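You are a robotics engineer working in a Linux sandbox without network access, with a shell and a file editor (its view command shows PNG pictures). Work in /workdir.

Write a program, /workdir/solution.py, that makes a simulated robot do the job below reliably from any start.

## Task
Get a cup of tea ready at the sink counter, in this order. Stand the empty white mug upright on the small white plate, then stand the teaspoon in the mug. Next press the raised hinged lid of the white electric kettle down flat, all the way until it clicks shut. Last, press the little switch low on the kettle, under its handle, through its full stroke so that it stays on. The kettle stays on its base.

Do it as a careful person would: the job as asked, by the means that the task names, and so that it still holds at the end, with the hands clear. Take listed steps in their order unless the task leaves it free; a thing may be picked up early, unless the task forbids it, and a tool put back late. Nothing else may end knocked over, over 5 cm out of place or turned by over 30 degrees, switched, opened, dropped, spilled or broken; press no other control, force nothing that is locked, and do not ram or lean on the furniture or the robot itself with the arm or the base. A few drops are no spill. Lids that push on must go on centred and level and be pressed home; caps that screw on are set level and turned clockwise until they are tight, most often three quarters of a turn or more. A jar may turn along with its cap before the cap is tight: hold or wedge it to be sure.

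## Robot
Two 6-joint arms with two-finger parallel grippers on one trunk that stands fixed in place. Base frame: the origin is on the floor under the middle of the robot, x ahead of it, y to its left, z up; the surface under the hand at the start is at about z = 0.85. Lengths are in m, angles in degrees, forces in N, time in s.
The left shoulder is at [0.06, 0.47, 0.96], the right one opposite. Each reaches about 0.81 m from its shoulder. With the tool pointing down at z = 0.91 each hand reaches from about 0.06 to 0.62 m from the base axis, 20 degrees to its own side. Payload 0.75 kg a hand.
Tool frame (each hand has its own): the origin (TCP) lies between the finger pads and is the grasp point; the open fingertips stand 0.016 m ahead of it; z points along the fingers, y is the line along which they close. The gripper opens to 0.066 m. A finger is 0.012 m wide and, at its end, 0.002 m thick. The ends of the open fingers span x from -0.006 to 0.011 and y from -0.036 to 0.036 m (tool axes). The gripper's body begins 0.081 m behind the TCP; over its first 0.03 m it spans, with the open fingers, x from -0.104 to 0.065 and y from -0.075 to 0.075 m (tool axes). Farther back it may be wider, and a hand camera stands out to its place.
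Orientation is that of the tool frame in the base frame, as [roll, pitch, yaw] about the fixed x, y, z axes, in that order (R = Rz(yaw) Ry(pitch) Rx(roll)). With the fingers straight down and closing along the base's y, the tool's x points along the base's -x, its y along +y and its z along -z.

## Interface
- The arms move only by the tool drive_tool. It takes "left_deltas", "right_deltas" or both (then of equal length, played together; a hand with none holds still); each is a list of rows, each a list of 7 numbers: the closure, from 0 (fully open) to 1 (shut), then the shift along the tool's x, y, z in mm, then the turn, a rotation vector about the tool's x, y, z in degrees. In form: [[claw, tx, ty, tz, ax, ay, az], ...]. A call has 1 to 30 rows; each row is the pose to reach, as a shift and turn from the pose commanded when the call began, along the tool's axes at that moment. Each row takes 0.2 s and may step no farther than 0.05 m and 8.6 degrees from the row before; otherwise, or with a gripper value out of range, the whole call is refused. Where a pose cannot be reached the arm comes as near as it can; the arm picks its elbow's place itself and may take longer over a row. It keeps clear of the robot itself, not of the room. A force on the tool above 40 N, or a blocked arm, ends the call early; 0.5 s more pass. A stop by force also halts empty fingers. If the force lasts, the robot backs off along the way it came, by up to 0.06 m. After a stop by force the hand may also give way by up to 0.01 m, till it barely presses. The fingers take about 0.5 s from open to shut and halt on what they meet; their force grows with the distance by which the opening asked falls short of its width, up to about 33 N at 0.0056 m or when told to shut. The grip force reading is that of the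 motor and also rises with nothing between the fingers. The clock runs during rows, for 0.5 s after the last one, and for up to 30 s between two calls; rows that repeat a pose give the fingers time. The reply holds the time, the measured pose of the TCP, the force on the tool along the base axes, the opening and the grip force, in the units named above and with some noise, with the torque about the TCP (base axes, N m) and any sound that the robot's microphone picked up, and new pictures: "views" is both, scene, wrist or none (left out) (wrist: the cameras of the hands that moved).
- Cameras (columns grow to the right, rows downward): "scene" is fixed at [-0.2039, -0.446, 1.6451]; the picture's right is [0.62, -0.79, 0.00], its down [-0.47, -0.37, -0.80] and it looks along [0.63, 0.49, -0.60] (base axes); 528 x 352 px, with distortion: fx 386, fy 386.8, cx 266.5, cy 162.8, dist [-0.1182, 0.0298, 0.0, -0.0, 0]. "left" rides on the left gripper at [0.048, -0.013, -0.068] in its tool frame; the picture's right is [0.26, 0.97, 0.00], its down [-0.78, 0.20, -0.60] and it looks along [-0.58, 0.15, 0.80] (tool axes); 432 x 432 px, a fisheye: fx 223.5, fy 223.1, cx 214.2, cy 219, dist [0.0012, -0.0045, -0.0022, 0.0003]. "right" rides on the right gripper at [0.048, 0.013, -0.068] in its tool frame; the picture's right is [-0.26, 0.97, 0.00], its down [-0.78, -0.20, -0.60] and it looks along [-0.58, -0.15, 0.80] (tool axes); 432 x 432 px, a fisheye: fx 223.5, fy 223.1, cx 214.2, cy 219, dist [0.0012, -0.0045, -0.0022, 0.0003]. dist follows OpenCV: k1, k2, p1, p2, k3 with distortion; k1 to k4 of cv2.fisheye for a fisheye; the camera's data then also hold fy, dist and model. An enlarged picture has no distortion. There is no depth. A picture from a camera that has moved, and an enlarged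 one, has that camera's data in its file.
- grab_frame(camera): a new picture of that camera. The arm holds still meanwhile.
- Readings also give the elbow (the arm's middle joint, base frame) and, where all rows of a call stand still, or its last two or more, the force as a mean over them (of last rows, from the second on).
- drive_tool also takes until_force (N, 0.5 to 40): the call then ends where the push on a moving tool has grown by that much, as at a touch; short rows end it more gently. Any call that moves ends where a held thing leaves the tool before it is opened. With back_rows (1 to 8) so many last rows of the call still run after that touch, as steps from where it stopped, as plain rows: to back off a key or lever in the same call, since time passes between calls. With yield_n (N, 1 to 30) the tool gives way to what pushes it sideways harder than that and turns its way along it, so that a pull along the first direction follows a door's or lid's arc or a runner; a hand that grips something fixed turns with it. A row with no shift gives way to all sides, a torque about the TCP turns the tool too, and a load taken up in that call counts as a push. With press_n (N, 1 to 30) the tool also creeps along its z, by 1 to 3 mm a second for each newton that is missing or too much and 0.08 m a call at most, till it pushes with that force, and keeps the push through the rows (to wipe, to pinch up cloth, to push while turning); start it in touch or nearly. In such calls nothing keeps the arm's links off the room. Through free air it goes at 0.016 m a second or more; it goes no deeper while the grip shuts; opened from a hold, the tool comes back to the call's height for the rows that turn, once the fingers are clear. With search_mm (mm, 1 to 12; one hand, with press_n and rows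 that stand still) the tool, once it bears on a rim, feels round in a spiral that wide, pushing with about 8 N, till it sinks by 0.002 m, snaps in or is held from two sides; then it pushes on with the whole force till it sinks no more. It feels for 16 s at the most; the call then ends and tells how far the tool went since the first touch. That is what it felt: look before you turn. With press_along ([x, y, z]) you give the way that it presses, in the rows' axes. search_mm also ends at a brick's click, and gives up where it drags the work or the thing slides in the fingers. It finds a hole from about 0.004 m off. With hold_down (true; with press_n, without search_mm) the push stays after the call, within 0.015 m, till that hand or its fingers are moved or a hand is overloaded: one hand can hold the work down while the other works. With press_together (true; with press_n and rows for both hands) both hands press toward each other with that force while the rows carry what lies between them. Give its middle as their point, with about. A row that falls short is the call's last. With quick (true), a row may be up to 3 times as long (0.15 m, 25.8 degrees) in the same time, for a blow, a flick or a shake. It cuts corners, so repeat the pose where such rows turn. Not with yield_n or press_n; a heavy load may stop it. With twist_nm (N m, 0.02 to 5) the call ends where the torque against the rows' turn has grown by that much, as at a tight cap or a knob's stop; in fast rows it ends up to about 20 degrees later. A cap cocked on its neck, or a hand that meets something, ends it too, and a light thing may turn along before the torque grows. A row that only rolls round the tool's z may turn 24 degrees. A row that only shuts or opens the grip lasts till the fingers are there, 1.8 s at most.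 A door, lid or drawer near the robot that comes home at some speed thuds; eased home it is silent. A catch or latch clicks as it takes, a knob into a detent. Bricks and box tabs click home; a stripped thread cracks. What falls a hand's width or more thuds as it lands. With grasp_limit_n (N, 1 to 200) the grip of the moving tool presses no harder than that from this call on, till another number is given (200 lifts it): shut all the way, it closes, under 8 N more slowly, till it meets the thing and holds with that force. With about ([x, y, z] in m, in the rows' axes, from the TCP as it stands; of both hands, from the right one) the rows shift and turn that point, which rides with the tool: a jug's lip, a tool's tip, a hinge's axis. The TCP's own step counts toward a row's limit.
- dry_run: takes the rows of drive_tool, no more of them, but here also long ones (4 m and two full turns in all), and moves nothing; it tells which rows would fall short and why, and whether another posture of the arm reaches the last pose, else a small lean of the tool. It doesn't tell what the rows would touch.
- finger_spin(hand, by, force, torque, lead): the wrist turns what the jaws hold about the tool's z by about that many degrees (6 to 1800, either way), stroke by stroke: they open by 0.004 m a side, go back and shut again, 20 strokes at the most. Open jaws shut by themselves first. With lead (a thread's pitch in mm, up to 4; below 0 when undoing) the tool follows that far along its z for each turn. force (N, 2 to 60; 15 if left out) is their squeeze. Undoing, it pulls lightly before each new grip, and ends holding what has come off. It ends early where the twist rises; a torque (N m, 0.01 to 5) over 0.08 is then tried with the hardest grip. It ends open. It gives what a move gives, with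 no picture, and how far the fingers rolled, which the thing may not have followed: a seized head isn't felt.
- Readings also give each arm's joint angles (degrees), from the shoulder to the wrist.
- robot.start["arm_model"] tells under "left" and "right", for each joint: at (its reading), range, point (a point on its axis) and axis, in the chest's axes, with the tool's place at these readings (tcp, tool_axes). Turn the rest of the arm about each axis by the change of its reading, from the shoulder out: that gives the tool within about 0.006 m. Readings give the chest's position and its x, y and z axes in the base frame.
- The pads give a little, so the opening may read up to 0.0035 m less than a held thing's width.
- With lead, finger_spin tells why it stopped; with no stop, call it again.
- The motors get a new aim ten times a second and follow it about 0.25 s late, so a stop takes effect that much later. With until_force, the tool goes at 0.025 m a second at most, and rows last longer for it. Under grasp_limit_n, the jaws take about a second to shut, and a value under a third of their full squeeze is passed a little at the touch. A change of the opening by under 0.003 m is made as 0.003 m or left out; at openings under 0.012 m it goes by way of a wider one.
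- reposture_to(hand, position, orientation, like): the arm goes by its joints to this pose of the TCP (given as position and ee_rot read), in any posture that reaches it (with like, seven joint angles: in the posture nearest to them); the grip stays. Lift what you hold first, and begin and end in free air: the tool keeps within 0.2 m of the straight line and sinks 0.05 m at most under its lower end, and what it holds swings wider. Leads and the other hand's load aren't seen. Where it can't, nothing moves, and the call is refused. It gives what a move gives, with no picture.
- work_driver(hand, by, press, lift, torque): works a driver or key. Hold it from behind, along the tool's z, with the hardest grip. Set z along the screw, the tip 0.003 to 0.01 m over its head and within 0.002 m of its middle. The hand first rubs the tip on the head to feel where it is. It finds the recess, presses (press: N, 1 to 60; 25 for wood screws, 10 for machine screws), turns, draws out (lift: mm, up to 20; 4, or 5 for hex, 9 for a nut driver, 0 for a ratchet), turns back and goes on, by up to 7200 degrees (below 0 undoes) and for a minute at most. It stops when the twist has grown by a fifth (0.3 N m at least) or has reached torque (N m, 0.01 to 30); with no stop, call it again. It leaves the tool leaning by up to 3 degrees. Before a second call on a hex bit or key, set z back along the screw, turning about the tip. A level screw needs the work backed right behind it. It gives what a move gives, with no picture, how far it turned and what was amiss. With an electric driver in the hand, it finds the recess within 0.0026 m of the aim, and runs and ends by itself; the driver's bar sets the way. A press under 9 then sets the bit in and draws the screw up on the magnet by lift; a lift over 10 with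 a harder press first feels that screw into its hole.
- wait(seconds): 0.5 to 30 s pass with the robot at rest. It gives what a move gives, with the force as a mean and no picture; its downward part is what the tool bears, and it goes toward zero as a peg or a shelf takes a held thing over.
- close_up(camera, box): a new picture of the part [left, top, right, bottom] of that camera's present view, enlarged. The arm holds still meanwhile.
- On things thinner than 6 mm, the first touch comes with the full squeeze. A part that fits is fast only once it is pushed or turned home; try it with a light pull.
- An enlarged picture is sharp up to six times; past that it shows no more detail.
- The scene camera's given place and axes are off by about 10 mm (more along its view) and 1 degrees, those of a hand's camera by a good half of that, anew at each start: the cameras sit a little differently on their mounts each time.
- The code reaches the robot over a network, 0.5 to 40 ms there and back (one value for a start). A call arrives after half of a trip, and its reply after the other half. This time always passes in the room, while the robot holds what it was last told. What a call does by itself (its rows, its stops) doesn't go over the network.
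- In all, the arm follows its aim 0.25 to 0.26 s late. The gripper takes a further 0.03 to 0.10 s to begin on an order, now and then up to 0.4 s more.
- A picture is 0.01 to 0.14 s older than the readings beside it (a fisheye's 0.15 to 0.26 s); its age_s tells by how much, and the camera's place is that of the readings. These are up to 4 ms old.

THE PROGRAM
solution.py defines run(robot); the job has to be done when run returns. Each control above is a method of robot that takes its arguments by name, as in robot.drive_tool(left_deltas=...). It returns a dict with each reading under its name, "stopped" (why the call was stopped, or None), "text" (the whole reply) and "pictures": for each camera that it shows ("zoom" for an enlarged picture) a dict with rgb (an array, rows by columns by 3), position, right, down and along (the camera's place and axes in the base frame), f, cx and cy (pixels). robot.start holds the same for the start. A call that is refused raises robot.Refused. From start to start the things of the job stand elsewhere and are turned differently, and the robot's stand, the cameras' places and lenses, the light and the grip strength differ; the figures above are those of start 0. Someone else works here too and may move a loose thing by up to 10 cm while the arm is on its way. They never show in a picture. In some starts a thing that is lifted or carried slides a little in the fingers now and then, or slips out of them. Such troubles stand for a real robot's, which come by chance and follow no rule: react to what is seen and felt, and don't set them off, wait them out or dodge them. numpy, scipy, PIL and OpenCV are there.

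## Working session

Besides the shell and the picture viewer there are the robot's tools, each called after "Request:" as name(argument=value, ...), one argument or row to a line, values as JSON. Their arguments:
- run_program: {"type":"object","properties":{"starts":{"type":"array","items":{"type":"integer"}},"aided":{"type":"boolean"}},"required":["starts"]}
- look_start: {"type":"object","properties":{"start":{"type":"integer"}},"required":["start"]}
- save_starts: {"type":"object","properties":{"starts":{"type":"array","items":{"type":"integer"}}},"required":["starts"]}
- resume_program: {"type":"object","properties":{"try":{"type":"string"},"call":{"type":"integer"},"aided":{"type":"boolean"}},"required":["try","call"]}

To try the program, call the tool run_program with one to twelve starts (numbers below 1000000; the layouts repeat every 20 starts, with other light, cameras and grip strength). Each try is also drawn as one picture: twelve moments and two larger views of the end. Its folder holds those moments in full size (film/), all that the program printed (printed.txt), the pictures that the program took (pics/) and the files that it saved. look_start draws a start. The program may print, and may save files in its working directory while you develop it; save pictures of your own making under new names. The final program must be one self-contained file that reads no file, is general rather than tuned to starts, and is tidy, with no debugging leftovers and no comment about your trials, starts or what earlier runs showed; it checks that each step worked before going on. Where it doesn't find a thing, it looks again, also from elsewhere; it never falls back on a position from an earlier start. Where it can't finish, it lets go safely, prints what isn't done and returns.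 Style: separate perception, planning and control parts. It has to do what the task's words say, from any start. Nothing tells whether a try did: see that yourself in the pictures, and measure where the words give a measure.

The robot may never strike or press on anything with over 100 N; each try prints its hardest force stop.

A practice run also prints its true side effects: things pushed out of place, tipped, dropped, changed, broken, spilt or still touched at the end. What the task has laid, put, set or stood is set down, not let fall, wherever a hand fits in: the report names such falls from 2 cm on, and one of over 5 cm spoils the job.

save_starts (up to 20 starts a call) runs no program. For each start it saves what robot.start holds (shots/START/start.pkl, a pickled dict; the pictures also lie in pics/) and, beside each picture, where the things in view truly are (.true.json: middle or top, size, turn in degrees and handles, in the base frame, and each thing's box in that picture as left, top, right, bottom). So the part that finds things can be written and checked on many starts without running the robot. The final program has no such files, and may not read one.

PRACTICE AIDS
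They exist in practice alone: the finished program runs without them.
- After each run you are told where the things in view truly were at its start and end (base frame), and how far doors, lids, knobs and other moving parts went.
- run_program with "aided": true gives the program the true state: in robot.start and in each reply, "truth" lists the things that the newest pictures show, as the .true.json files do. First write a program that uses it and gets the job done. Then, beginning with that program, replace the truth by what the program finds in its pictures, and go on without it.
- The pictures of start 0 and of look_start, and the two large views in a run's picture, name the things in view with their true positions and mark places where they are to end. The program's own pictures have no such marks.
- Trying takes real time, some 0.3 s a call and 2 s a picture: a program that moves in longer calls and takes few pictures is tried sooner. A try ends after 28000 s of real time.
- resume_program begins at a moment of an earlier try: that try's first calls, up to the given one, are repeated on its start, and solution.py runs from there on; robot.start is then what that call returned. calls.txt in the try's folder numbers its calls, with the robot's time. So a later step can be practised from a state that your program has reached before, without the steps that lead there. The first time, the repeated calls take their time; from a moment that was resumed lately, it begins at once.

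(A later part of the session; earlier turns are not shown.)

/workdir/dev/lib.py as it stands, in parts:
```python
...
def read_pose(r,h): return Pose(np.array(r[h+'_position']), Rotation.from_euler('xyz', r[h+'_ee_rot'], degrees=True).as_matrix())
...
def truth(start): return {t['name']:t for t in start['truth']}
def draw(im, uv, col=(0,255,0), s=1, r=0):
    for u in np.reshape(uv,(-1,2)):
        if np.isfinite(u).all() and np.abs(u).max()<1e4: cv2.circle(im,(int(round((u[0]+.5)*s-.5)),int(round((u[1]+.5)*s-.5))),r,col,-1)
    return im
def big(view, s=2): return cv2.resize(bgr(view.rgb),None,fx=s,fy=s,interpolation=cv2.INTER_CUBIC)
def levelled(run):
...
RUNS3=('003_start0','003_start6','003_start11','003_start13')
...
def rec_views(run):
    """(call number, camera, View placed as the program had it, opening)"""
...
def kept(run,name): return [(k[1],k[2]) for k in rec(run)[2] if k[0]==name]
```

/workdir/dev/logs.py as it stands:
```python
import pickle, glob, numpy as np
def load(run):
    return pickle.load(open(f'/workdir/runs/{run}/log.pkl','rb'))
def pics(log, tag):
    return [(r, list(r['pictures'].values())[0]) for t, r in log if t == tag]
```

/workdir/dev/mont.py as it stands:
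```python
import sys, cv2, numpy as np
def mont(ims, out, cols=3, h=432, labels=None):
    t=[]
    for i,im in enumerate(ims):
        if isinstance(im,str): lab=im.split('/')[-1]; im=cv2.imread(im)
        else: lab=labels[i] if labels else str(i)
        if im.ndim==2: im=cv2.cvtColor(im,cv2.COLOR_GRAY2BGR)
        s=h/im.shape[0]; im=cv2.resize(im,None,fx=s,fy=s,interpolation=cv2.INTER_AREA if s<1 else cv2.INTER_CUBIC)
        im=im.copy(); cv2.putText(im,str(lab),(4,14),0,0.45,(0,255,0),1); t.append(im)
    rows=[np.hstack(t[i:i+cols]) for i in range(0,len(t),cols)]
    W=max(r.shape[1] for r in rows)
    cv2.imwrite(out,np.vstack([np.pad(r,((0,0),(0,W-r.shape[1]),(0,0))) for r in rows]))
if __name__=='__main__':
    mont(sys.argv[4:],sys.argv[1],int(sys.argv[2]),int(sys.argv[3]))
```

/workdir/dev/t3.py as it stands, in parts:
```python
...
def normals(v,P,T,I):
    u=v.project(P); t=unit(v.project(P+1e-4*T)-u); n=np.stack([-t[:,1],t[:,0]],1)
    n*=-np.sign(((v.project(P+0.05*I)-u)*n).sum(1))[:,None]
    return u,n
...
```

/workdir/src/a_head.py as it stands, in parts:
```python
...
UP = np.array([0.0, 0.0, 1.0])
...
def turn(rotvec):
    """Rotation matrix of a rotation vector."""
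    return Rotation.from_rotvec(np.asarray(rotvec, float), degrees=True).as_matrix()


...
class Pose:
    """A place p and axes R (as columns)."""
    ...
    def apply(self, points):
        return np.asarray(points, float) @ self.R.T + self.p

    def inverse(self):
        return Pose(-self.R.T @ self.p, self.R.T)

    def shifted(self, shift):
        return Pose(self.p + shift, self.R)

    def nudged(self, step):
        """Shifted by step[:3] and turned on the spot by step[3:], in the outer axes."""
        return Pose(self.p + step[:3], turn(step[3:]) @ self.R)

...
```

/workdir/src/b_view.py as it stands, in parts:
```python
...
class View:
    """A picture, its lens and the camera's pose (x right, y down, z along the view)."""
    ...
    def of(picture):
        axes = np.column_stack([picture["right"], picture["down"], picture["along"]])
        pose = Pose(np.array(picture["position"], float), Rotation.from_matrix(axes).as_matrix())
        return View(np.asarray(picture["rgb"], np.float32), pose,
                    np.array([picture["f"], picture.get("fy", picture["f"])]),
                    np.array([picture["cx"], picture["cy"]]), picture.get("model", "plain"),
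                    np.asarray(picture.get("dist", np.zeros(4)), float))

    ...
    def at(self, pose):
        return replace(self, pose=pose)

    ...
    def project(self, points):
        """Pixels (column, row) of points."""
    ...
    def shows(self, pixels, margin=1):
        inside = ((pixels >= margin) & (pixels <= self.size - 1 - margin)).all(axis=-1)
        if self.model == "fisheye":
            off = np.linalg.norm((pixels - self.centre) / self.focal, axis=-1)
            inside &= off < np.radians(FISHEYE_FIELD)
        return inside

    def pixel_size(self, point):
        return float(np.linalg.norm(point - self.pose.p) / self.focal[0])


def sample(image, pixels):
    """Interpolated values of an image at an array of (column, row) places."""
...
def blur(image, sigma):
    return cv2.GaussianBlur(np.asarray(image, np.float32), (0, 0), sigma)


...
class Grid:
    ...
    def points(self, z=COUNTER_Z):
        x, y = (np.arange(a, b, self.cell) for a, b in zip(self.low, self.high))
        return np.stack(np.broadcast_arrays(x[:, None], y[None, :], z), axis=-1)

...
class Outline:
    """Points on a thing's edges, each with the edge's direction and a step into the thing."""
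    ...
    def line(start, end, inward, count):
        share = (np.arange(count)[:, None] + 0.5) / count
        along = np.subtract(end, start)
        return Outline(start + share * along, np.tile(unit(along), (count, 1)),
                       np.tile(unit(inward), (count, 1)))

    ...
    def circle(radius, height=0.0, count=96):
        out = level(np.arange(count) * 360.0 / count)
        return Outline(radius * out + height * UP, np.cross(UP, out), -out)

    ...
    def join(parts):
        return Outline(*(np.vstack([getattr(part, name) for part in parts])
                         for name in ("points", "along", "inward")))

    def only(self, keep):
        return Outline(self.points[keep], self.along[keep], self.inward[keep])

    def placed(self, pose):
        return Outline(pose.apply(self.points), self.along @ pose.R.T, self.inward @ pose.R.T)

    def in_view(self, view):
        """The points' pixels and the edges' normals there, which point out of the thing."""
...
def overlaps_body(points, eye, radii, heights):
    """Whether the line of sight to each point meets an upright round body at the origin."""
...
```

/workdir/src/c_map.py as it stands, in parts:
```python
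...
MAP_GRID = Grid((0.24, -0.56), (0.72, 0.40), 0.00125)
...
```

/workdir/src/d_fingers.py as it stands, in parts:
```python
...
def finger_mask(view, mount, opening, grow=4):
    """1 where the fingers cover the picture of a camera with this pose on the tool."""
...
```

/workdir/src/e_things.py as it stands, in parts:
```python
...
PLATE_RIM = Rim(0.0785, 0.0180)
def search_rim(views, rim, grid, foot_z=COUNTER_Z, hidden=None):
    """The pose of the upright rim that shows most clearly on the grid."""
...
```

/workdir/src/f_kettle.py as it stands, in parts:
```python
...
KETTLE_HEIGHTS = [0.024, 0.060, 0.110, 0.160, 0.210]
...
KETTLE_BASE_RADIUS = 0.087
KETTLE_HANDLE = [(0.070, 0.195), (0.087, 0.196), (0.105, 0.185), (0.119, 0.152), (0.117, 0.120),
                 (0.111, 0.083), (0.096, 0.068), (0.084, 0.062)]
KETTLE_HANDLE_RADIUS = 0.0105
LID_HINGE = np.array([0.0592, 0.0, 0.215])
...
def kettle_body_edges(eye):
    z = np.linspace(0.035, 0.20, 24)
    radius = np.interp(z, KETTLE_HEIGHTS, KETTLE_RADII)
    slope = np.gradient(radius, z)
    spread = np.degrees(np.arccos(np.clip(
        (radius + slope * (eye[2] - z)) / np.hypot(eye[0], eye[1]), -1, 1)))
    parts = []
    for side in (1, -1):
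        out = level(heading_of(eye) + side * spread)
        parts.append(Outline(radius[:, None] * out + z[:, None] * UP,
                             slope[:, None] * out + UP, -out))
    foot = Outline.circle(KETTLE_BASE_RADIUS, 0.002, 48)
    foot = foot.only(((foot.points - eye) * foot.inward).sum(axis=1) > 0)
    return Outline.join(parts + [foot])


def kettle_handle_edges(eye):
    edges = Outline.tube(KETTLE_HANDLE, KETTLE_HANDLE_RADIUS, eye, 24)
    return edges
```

View /workdir/view/a.png

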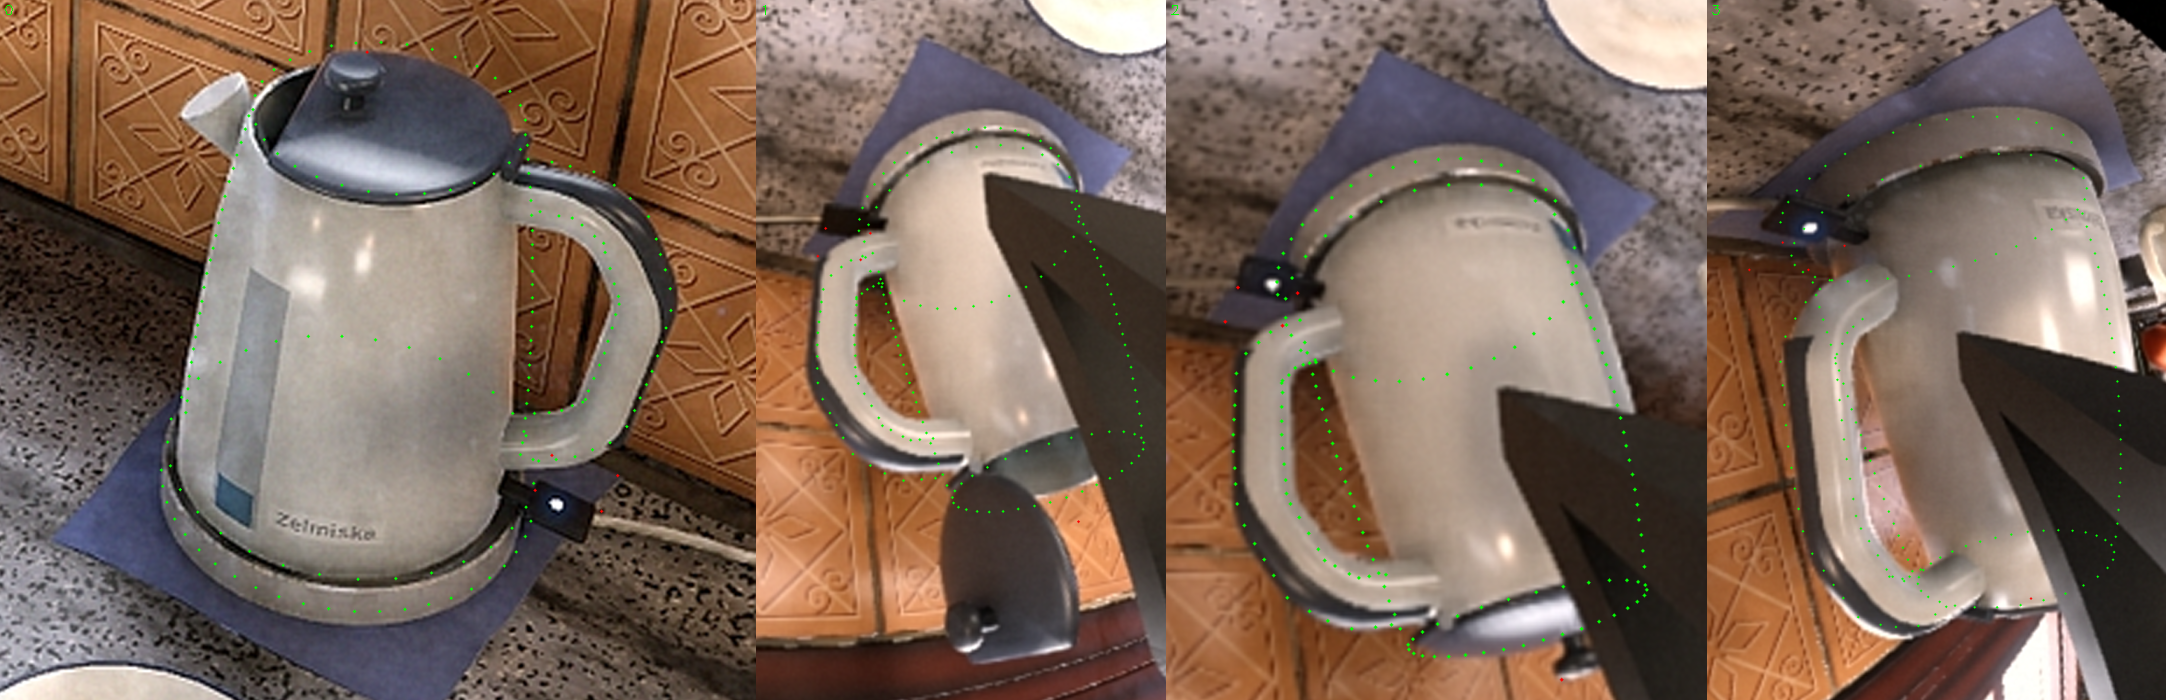

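```bash
cd /workdir && cat > dev/t11.py <<'E'
from lib import *
def colour_edge(image, pixels, normals, reach):
    offsets = np.arange(-reach - 1, reach + 1.01, 0.25)
    tangents = normals[:, ::-1] * [1, -1]
    places = pixels[:, None, None] + offsets[:, None, None] * normals[:, None, None] + np.arange(-3, 3.1, 1.5)[:, None] * tangents[:, None, None]
    profile = sample(image, places).mean(axis=2)
    change = np.linalg.norm(profile[:, 8:] - profile[:, :-8], axis=-1)
    best = change.argmax(axis=1)
    inner = (best > 0) & (best < change.shape[1] - 1)
    return pixels+offsets[4:-4][best,None]*normals, change.max(axis=1) * inner
sets=[]
vs=rec_views('005_start0'); K=Pose(*kept('005_start0','kettle')[0][1][0]).shifted([-0.007,0,0])
mount=Pose(*kept('005_start0','mount')[0][1][1])
sets.append([K,[(v,None if c=='scene' else finger_mask(v,mount,o)) for i,c,v,o in vs if i in (88,18,86,14)]])
for run in RUNS3:
    s,log,pose,tl,hv=levelled(run); T=truth(s)
    plate=search_rim(tl,PLATE_RIM,MAP_GRID); off=(plate.p-T['small enamel plate']['centre'])*[1,1,0]
    K=Pose(np.array(T['kettle lid']['pivot'])+off-turn([0,0,-80])@LID_HINGE,turn([0,0,-80]))
    views=[(View.of(pics(log,'kettle')[0][1]).at(pose),None)]
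    for j in (5,6,11):
        h=hv[j][1]; v=hv[j][2]; g=read_pose(s,h).inverse()@View.of(s['pictures'][h]).pose
        views.append((v,finger_mask(v,g,0.066,14)))
    sets.append([K,views])
m0=np.r_[np.array(KETTLE_RADII)-0.002,0.085,np.ravel(KETTLE_HANDLE),0.0105]
def setm(m):
    global KETTLE_RADII,KETTLE_BASE_RADIUS,KETTLE_HANDLE,KETTLE_HANDLE_RADIUS
    KETTLE_RADII=m[:5]; KETTLE_BASE_RADIUS=m[5]; KETTLE_HANDLE=m[6:22].reshape(-1,2); KETTLE_HANDLE_RADIUS=m[22]
def outl(eye): return Outline.join([kettle_body_edges(eye),kettle_handle_edges(eye)])
x=np.r_[m0,np.zeros(3*len(sets))]
def Kof(x,i): d=x[23+3*i:26+3*i]; return sets[i][0].nudged(np.r_[d[0],d[1],0,0,0,d[2]])
for it,reach in enumerate((0.008,0.006,0.004,0.003,0.003,0.0025)):
    setm(x[:23]); obs=[]
    for i,(K,views) in enumerate(sets):
        K=Kof(x,i)
        for v,hid in views:
            eye=K.inverse().apply(v.pose.p); o=outl(eye); px,n=o.placed(K).in_view(v); size=v.pixel_size(K.p+0.1*UP)
            e,c=colour_edge(blur(np.log(v.rgb+15),0.6),px,n,max(2,reach/size))
            ok=v.shows(e,3)&(c>0.12)
            ok[-48:]&=~overlaps_body(o.points[-48:],eye,np.add(KETTLE_RADII,0.003),KETTLE_HEIGHTS)
            if hid is not None: ok&=sample(hid,e)<.5
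            obs.append((i,v,eye,e,n,ok,size))
    def mis(x):
        setm(x[:23]); out=[(x[:23]-m0)/(0.003 if it>1 else 1e-5)]
        for i,v,eye,e,n,ok,size in obs:
            out.append((((v.project(Kof(x,i).apply(outl(eye).points))-e)*n).sum(1))[ok]*size/0.001)
        return np.concatenate(out)
    r=least_squares(mis,x,loss='cauchy',x_scale=np.r_[[.001]*23,[.001,.001,1]*len(sets)],max_nfev=12); x=r.x
    print(it,len(r.fun),np.median(np.abs(r.fun)))
np.set_printoptions(precision=4)
print(x[:5],x[5],x[6:22].reshape(-1,2).tolist(),x[22]); print(x[23:].reshape(-1,3))
setm(x[:23]); ims=[]
for j,(i,v,eye,e,n,ok,size) in enumerate(obs):
    if j not in (1,2,3,8,10,12,15,16): continue
    K=Kof(x,i); S=3; im=big(v,S); px=v.project(K.apply(outl(eye).points)); draw(im,px[ok],s=S,r=1); 
    draw(im,v.project(K.apply([[u,w,0.043] for u in (0.09,0.12) for w in (-0.013,0.013)]+[LID_HINGE])),(0,0,255),s=S,r=2)
    lo=np.maximum(px.min(0)-25,0).astype(int)*S; hi=(px.max(0)+25).astype(int)*S; ims.append(im[lo[1]:hi[1],lo[0]:hi[0]])
mont(ims,'/workdir/view/a.png',4,520)
pickle.dump([(Kof(x,i).p,Kof(x,i).R) for i in range(len(sets))],open('/workdir/dev/K.pkl','wb'))
E
cd dev && time python t11.py
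```

```text
0 1778 1.2093023499232576
1 1758 1.165265797614801
2 1651 1.0140244751838856
3 1547 0.9289253270809116
4 1540 0.9106839634613173
5 1518 0.9050706903980679
[0.0755 0.0745 0.0705 0.064  0.055 ] 0.085 [[0.07, 0.195], [0.087, 0.196], [0.105, 0.185], [0.119, 0.152], [0.117, 0.12], [0.111, 0.083], [0.096, 0.068], [0.084, 0.062]] 0.0105
[[-0.0023 -0.0018 -1.2925]
 [-0.0008 -0.0013 -2.6989]
 [ 0.0015 -0.0015 -0.293 ]
 [ 0.0003  0.0008 -1.6532]
 [ 0.0005  0.0044  0.075 ]]
real	0m12.235s
user	0m16.911s
sys	0m0.255s
```

View /workdir/view/a.png

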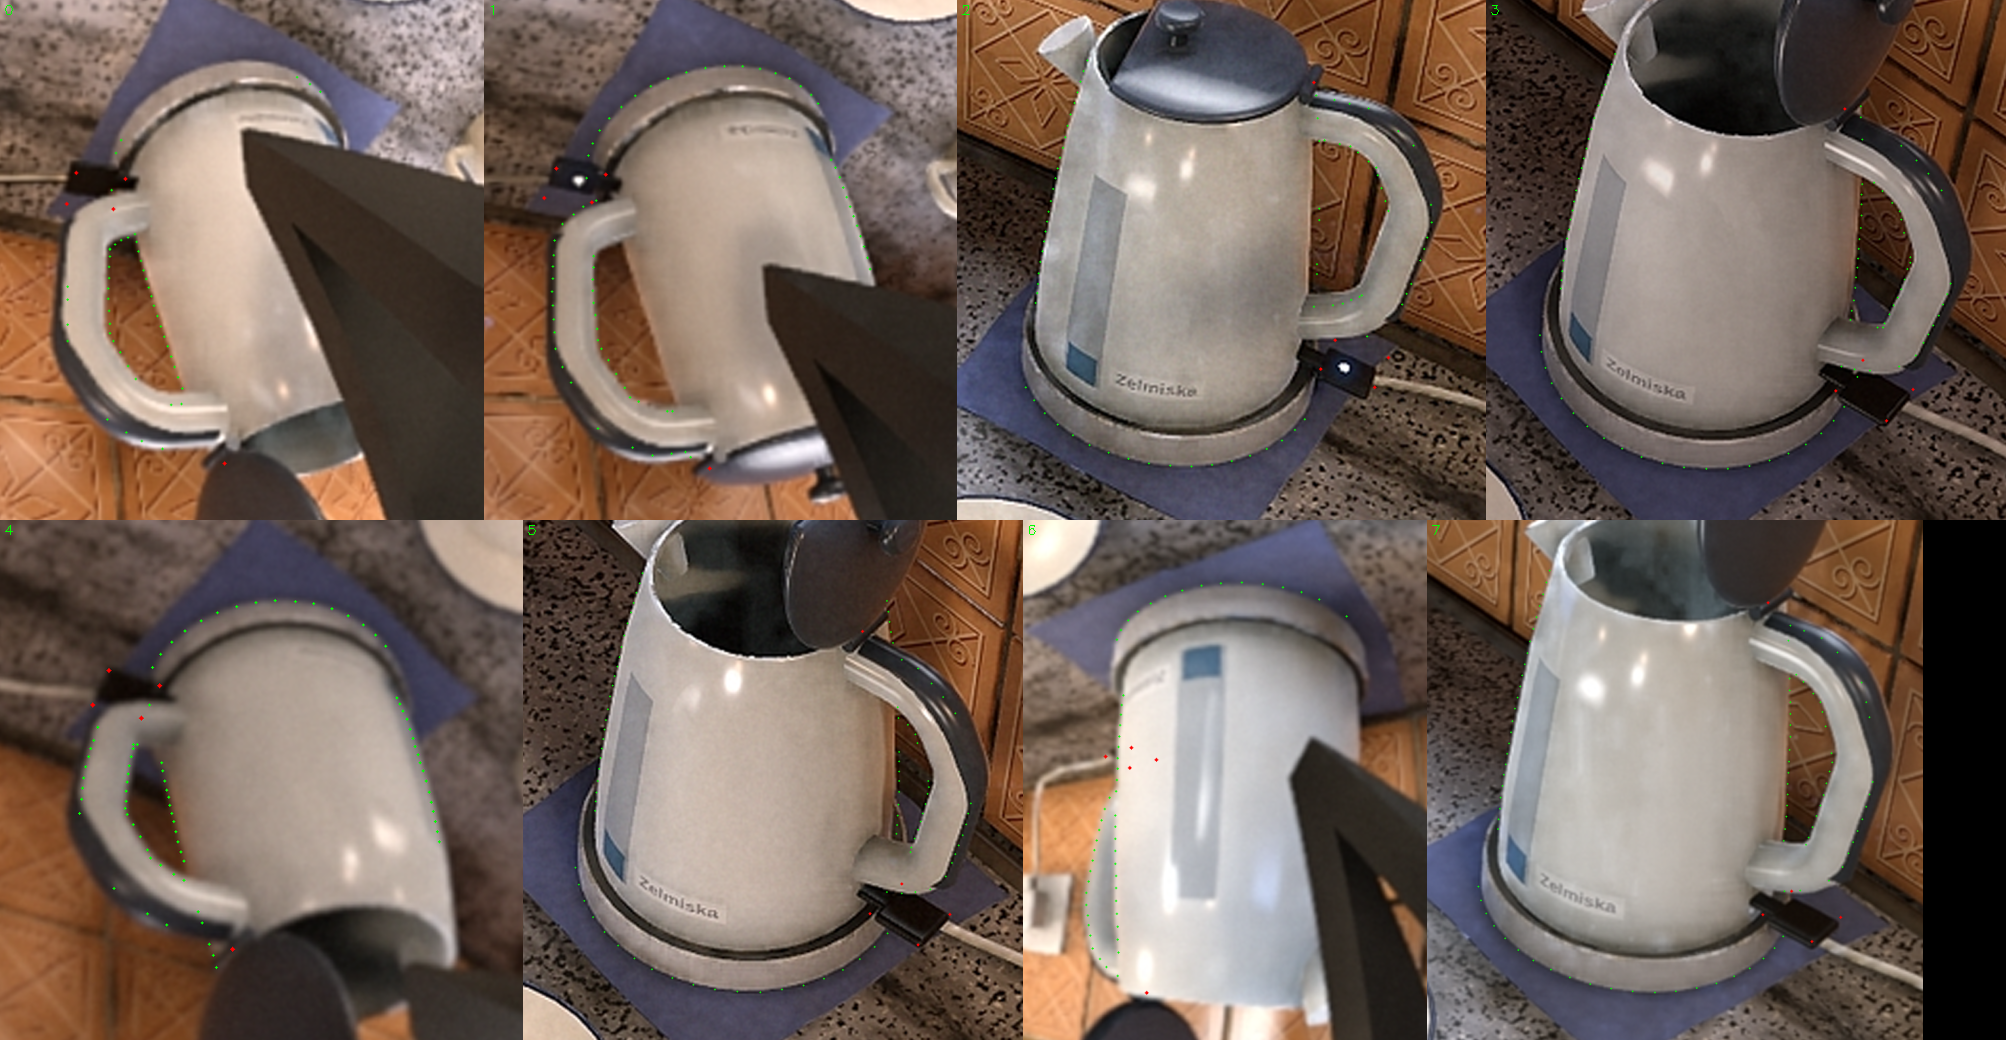

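```bash
cd /workdir && python - <<'E'
t=open('dev/t11.py').read()
t=t.replace("from lib import *","exec(open('/workdir/dev/lib.py').read())")
t=t.replace("m0=np.r_[np.array(KETTLE_RADII)-0.002,0.085,np.ravel(KETTLE_HANDLE),0.0105]","m0=np.r_[np.array(KETTLE_RADII)-0.004,0.084,np.ravel(KETTLE_HANDLE),0.0105,0.052,0.212,0.092,0.121,0.010,0.041]")
t=t.replace("23+3*i:26+3*i","29+3*i:32+3*i").replace("x[:23]","x[:29]").replace("[.001]*23","[.001]*29").replace("x[23:]","x[29:]")
t=t.replace("def setm(m):\n    global ","def setm(m):\n    global X,").replace("KETTLE_HANDLE_RADIUS=m[22]","KETTLE_HANDLE_RADIUS=m[22]; X=m[23:]")
t=t.replace("def outl(eye): return Outline.join([kettle_body_edges(eye),kettle_handle_edges(eye)])","""def outl(eye):
    top=Outline.circle(X[0],X[1],48); top=top.only((top.inward@eye<0)&(top.inward[:,0]>-0.7))
    a,b,w,z=X[2:]
    pad=Outline.join([Outline.line(np.array([a,s*w,z]),[b,s*w,z],[0,-s,0],8) for s in (1,-1)]+[Outline.line(np.array([b,-w,z]),[b,w,z],[-1,0,0],6)])
    return Outline.join([kettle_body_edges(eye),top,pad,kettle_handle_edges(eye)])""")
t=t.replace("ok[-48:]&=~overlaps_body(o.points[-48:]","ok[-70:]&=~overlaps_body(o.points[-70:]").replace("x[22]);","x[22],x[23:29]);").replace("for it,reach in enumerate((0.008,0.006,0.004,0.003,0.003,0.0025))","for it,reach in enumerate((0.008,0.006,0.005,0.005,0.004,0.003,0.003,0.0025))")
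t=t.replace("np.reshape","np.reshape").replace(".reshape(-1,2).tolist()",".reshape(-1,2).round(4).tolist()")
open('dev/t11.py','w').write(t)
E
cd dev && time python t11.py
```

```text
0 2259 1.5741257020988373
1 2259 1.3953219793545861Traceback (most recent call last):
  File "/workdir/dev/t11.py", line 51, in <module>
    r=least_squares(mis,x,loss='cauchy',x_scale=np.r_[[.001]*29,[.001,.001,1]*len(sets)],max_nfev=12); x=r.x
    return func(*args, **kwargs)
    result = trf(vector_fun.fun, vector_fun.jac, x0, f0, J0, lb, ub, ftol, xtol,
                 gtol, max_nfev, x_scale, loss_function, tr_solver,
                 tr_options.copy(), verbose, callback=callback_wrapped)
    return trf_no_bounds(
        fun, jac, x0, f0, J0, ftol, xtol, gtol, max_nfev, x_scale,
        loss_function, tr_solver, tr_options, verbose, callback=callback)
    f_new = fun(x_new)
    self._update_fun()
    ~~~~~~~~~~~~~~~~^^
    self.f = self.fun_wrapped(xp_copy(self.x))
             ~~~~~~~~~~~~~~~~^^^^^^^^^^^^^^^^^
    return np.atleast_1d(self.fun(x))
                         ~~~~~~~~^^^
    return self.f(x, *self.args, **self.kwargs)
           ~~~~~~^^^^^^^^^^^^^^^^^^^^^^^^^^^^^^
  File "/workdir/dev/t11.py", line 49, in mis
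    out.append((((v.project(Kof(x,i).apply(outl(eye).points))-e)*n).sum(1))[ok]*size/0.001)
                  ~~~~~~~~~~~~~~~~~~~~~~~~~~~~~~~~~~~~~~~~~~~^~
ValueError: operands could not be broadcast together with shapes (151,2) (152,2) 

real	0m9.225s
user	0m11.286s
sys	0m0.180s
```

View /workdir/view/a.png

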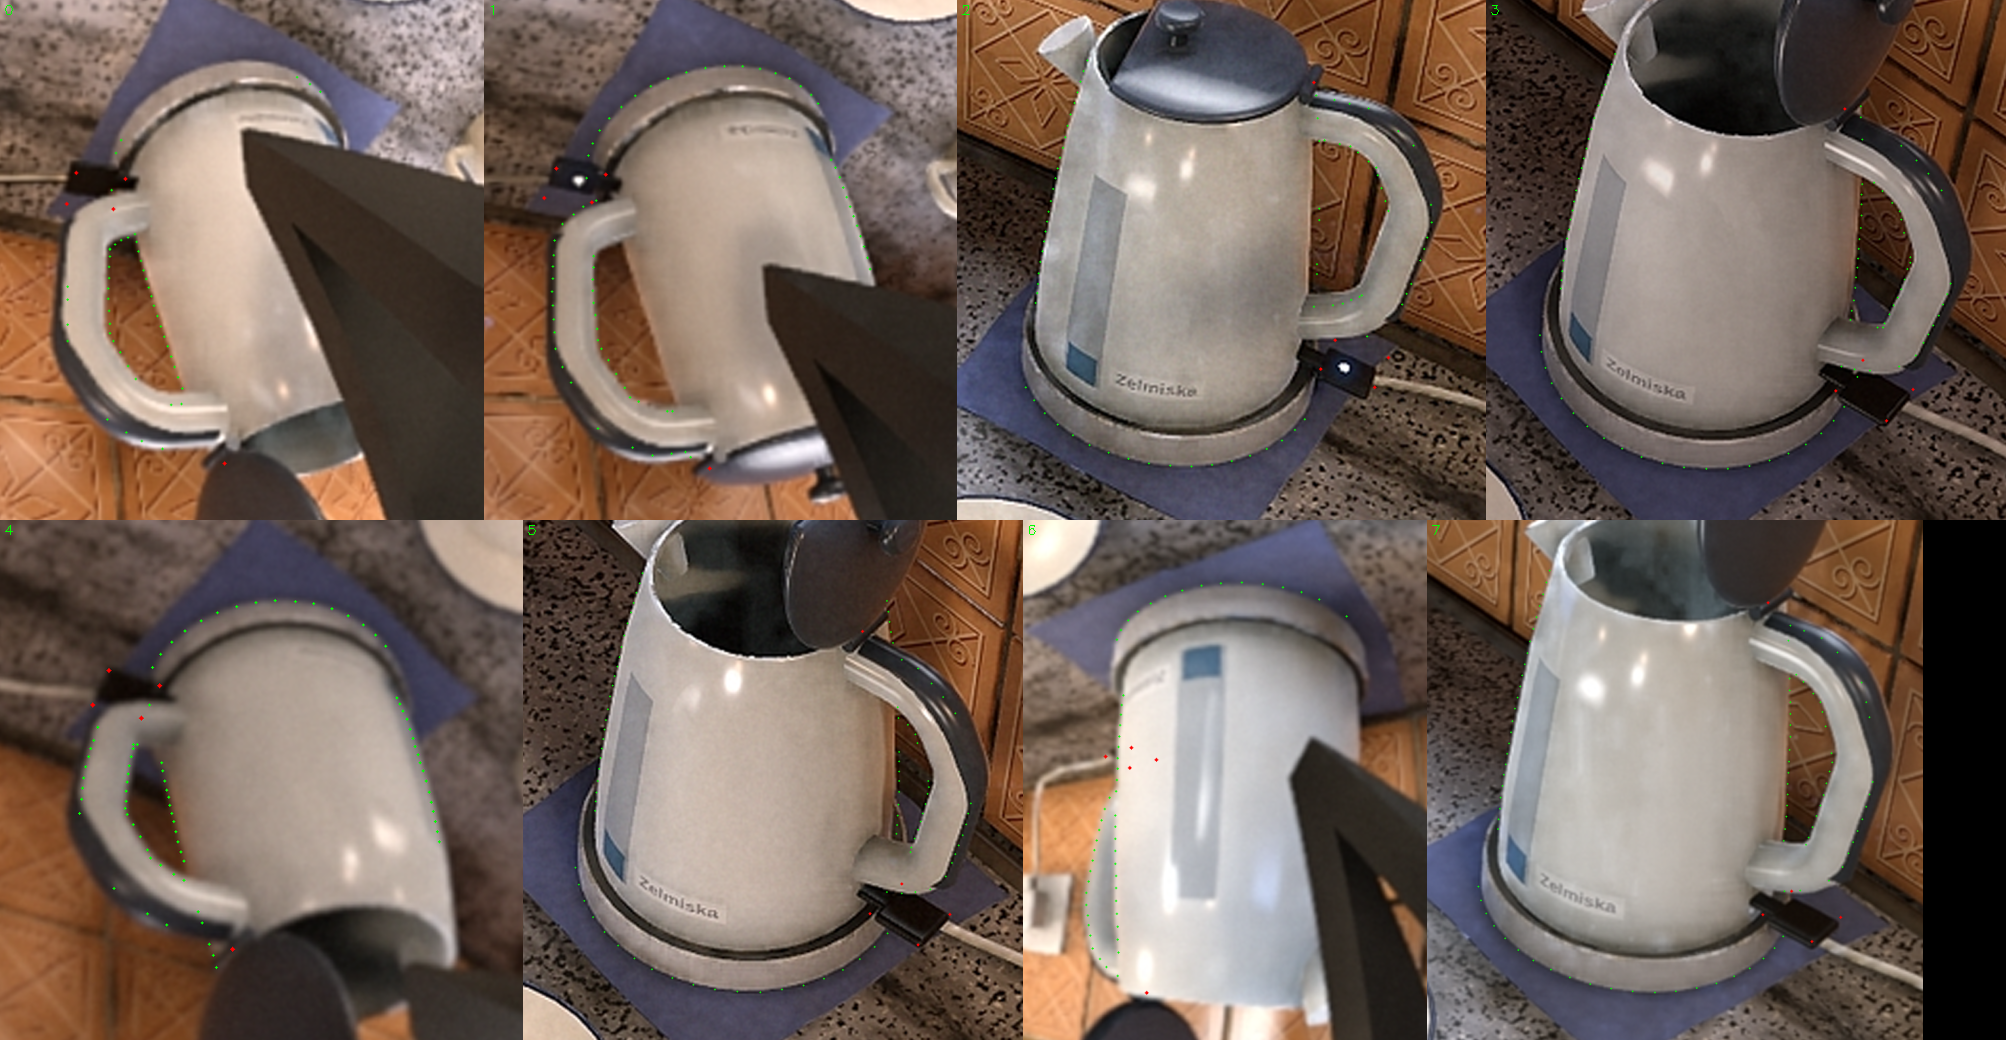

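```bash
cd /workdir && sed -i 's/foot = foot.only(((foot.points - eye) \* foot.inward).sum(axis=1) > 0)/foot = foot.only(foot.inward @ eye < -0.08)/' src/f_kettle.py && cd dev && time python t11.py 2>&1 | tail -16
```

```text
0 2264 1.574554707038006
1 2263 1.388559276645598
2 2195 0.6805215880771753
3 2249 0.6691942451408238
4 2137 0.5826551509301401
5 2060 0.5088782215565053
6 2068 0.5102500628688388
7 2055 0.49769799053177094
[0.0758 0.0762 0.0714 0.066  0.057 ] 0.08438124690363058 [[0.07, 0.1946], [0.0899, 0.1962], [0.1085, 0.1823], [0.1202, 0.1563], [0.1163, 0.1185], [0.1104, 0.0831], [0.0987, 0.0699], [0.0856, 0.0653]] 0.011134050303603319 [0.0526 0.2141 0.0919 0.1201 0.013  0.0397]
[[-0.0045 -0.0035 -2.9431]
 [-0.0022 -0.002  -1.8248]
 [-0.     -0.0025 -0.4321]
 [-0.0014  0.0001 -0.4155]
 [-0.0013  0.0027  0.5526]]
real	0m32.175s
user	0m40.230s
sys	0m0.212s
```

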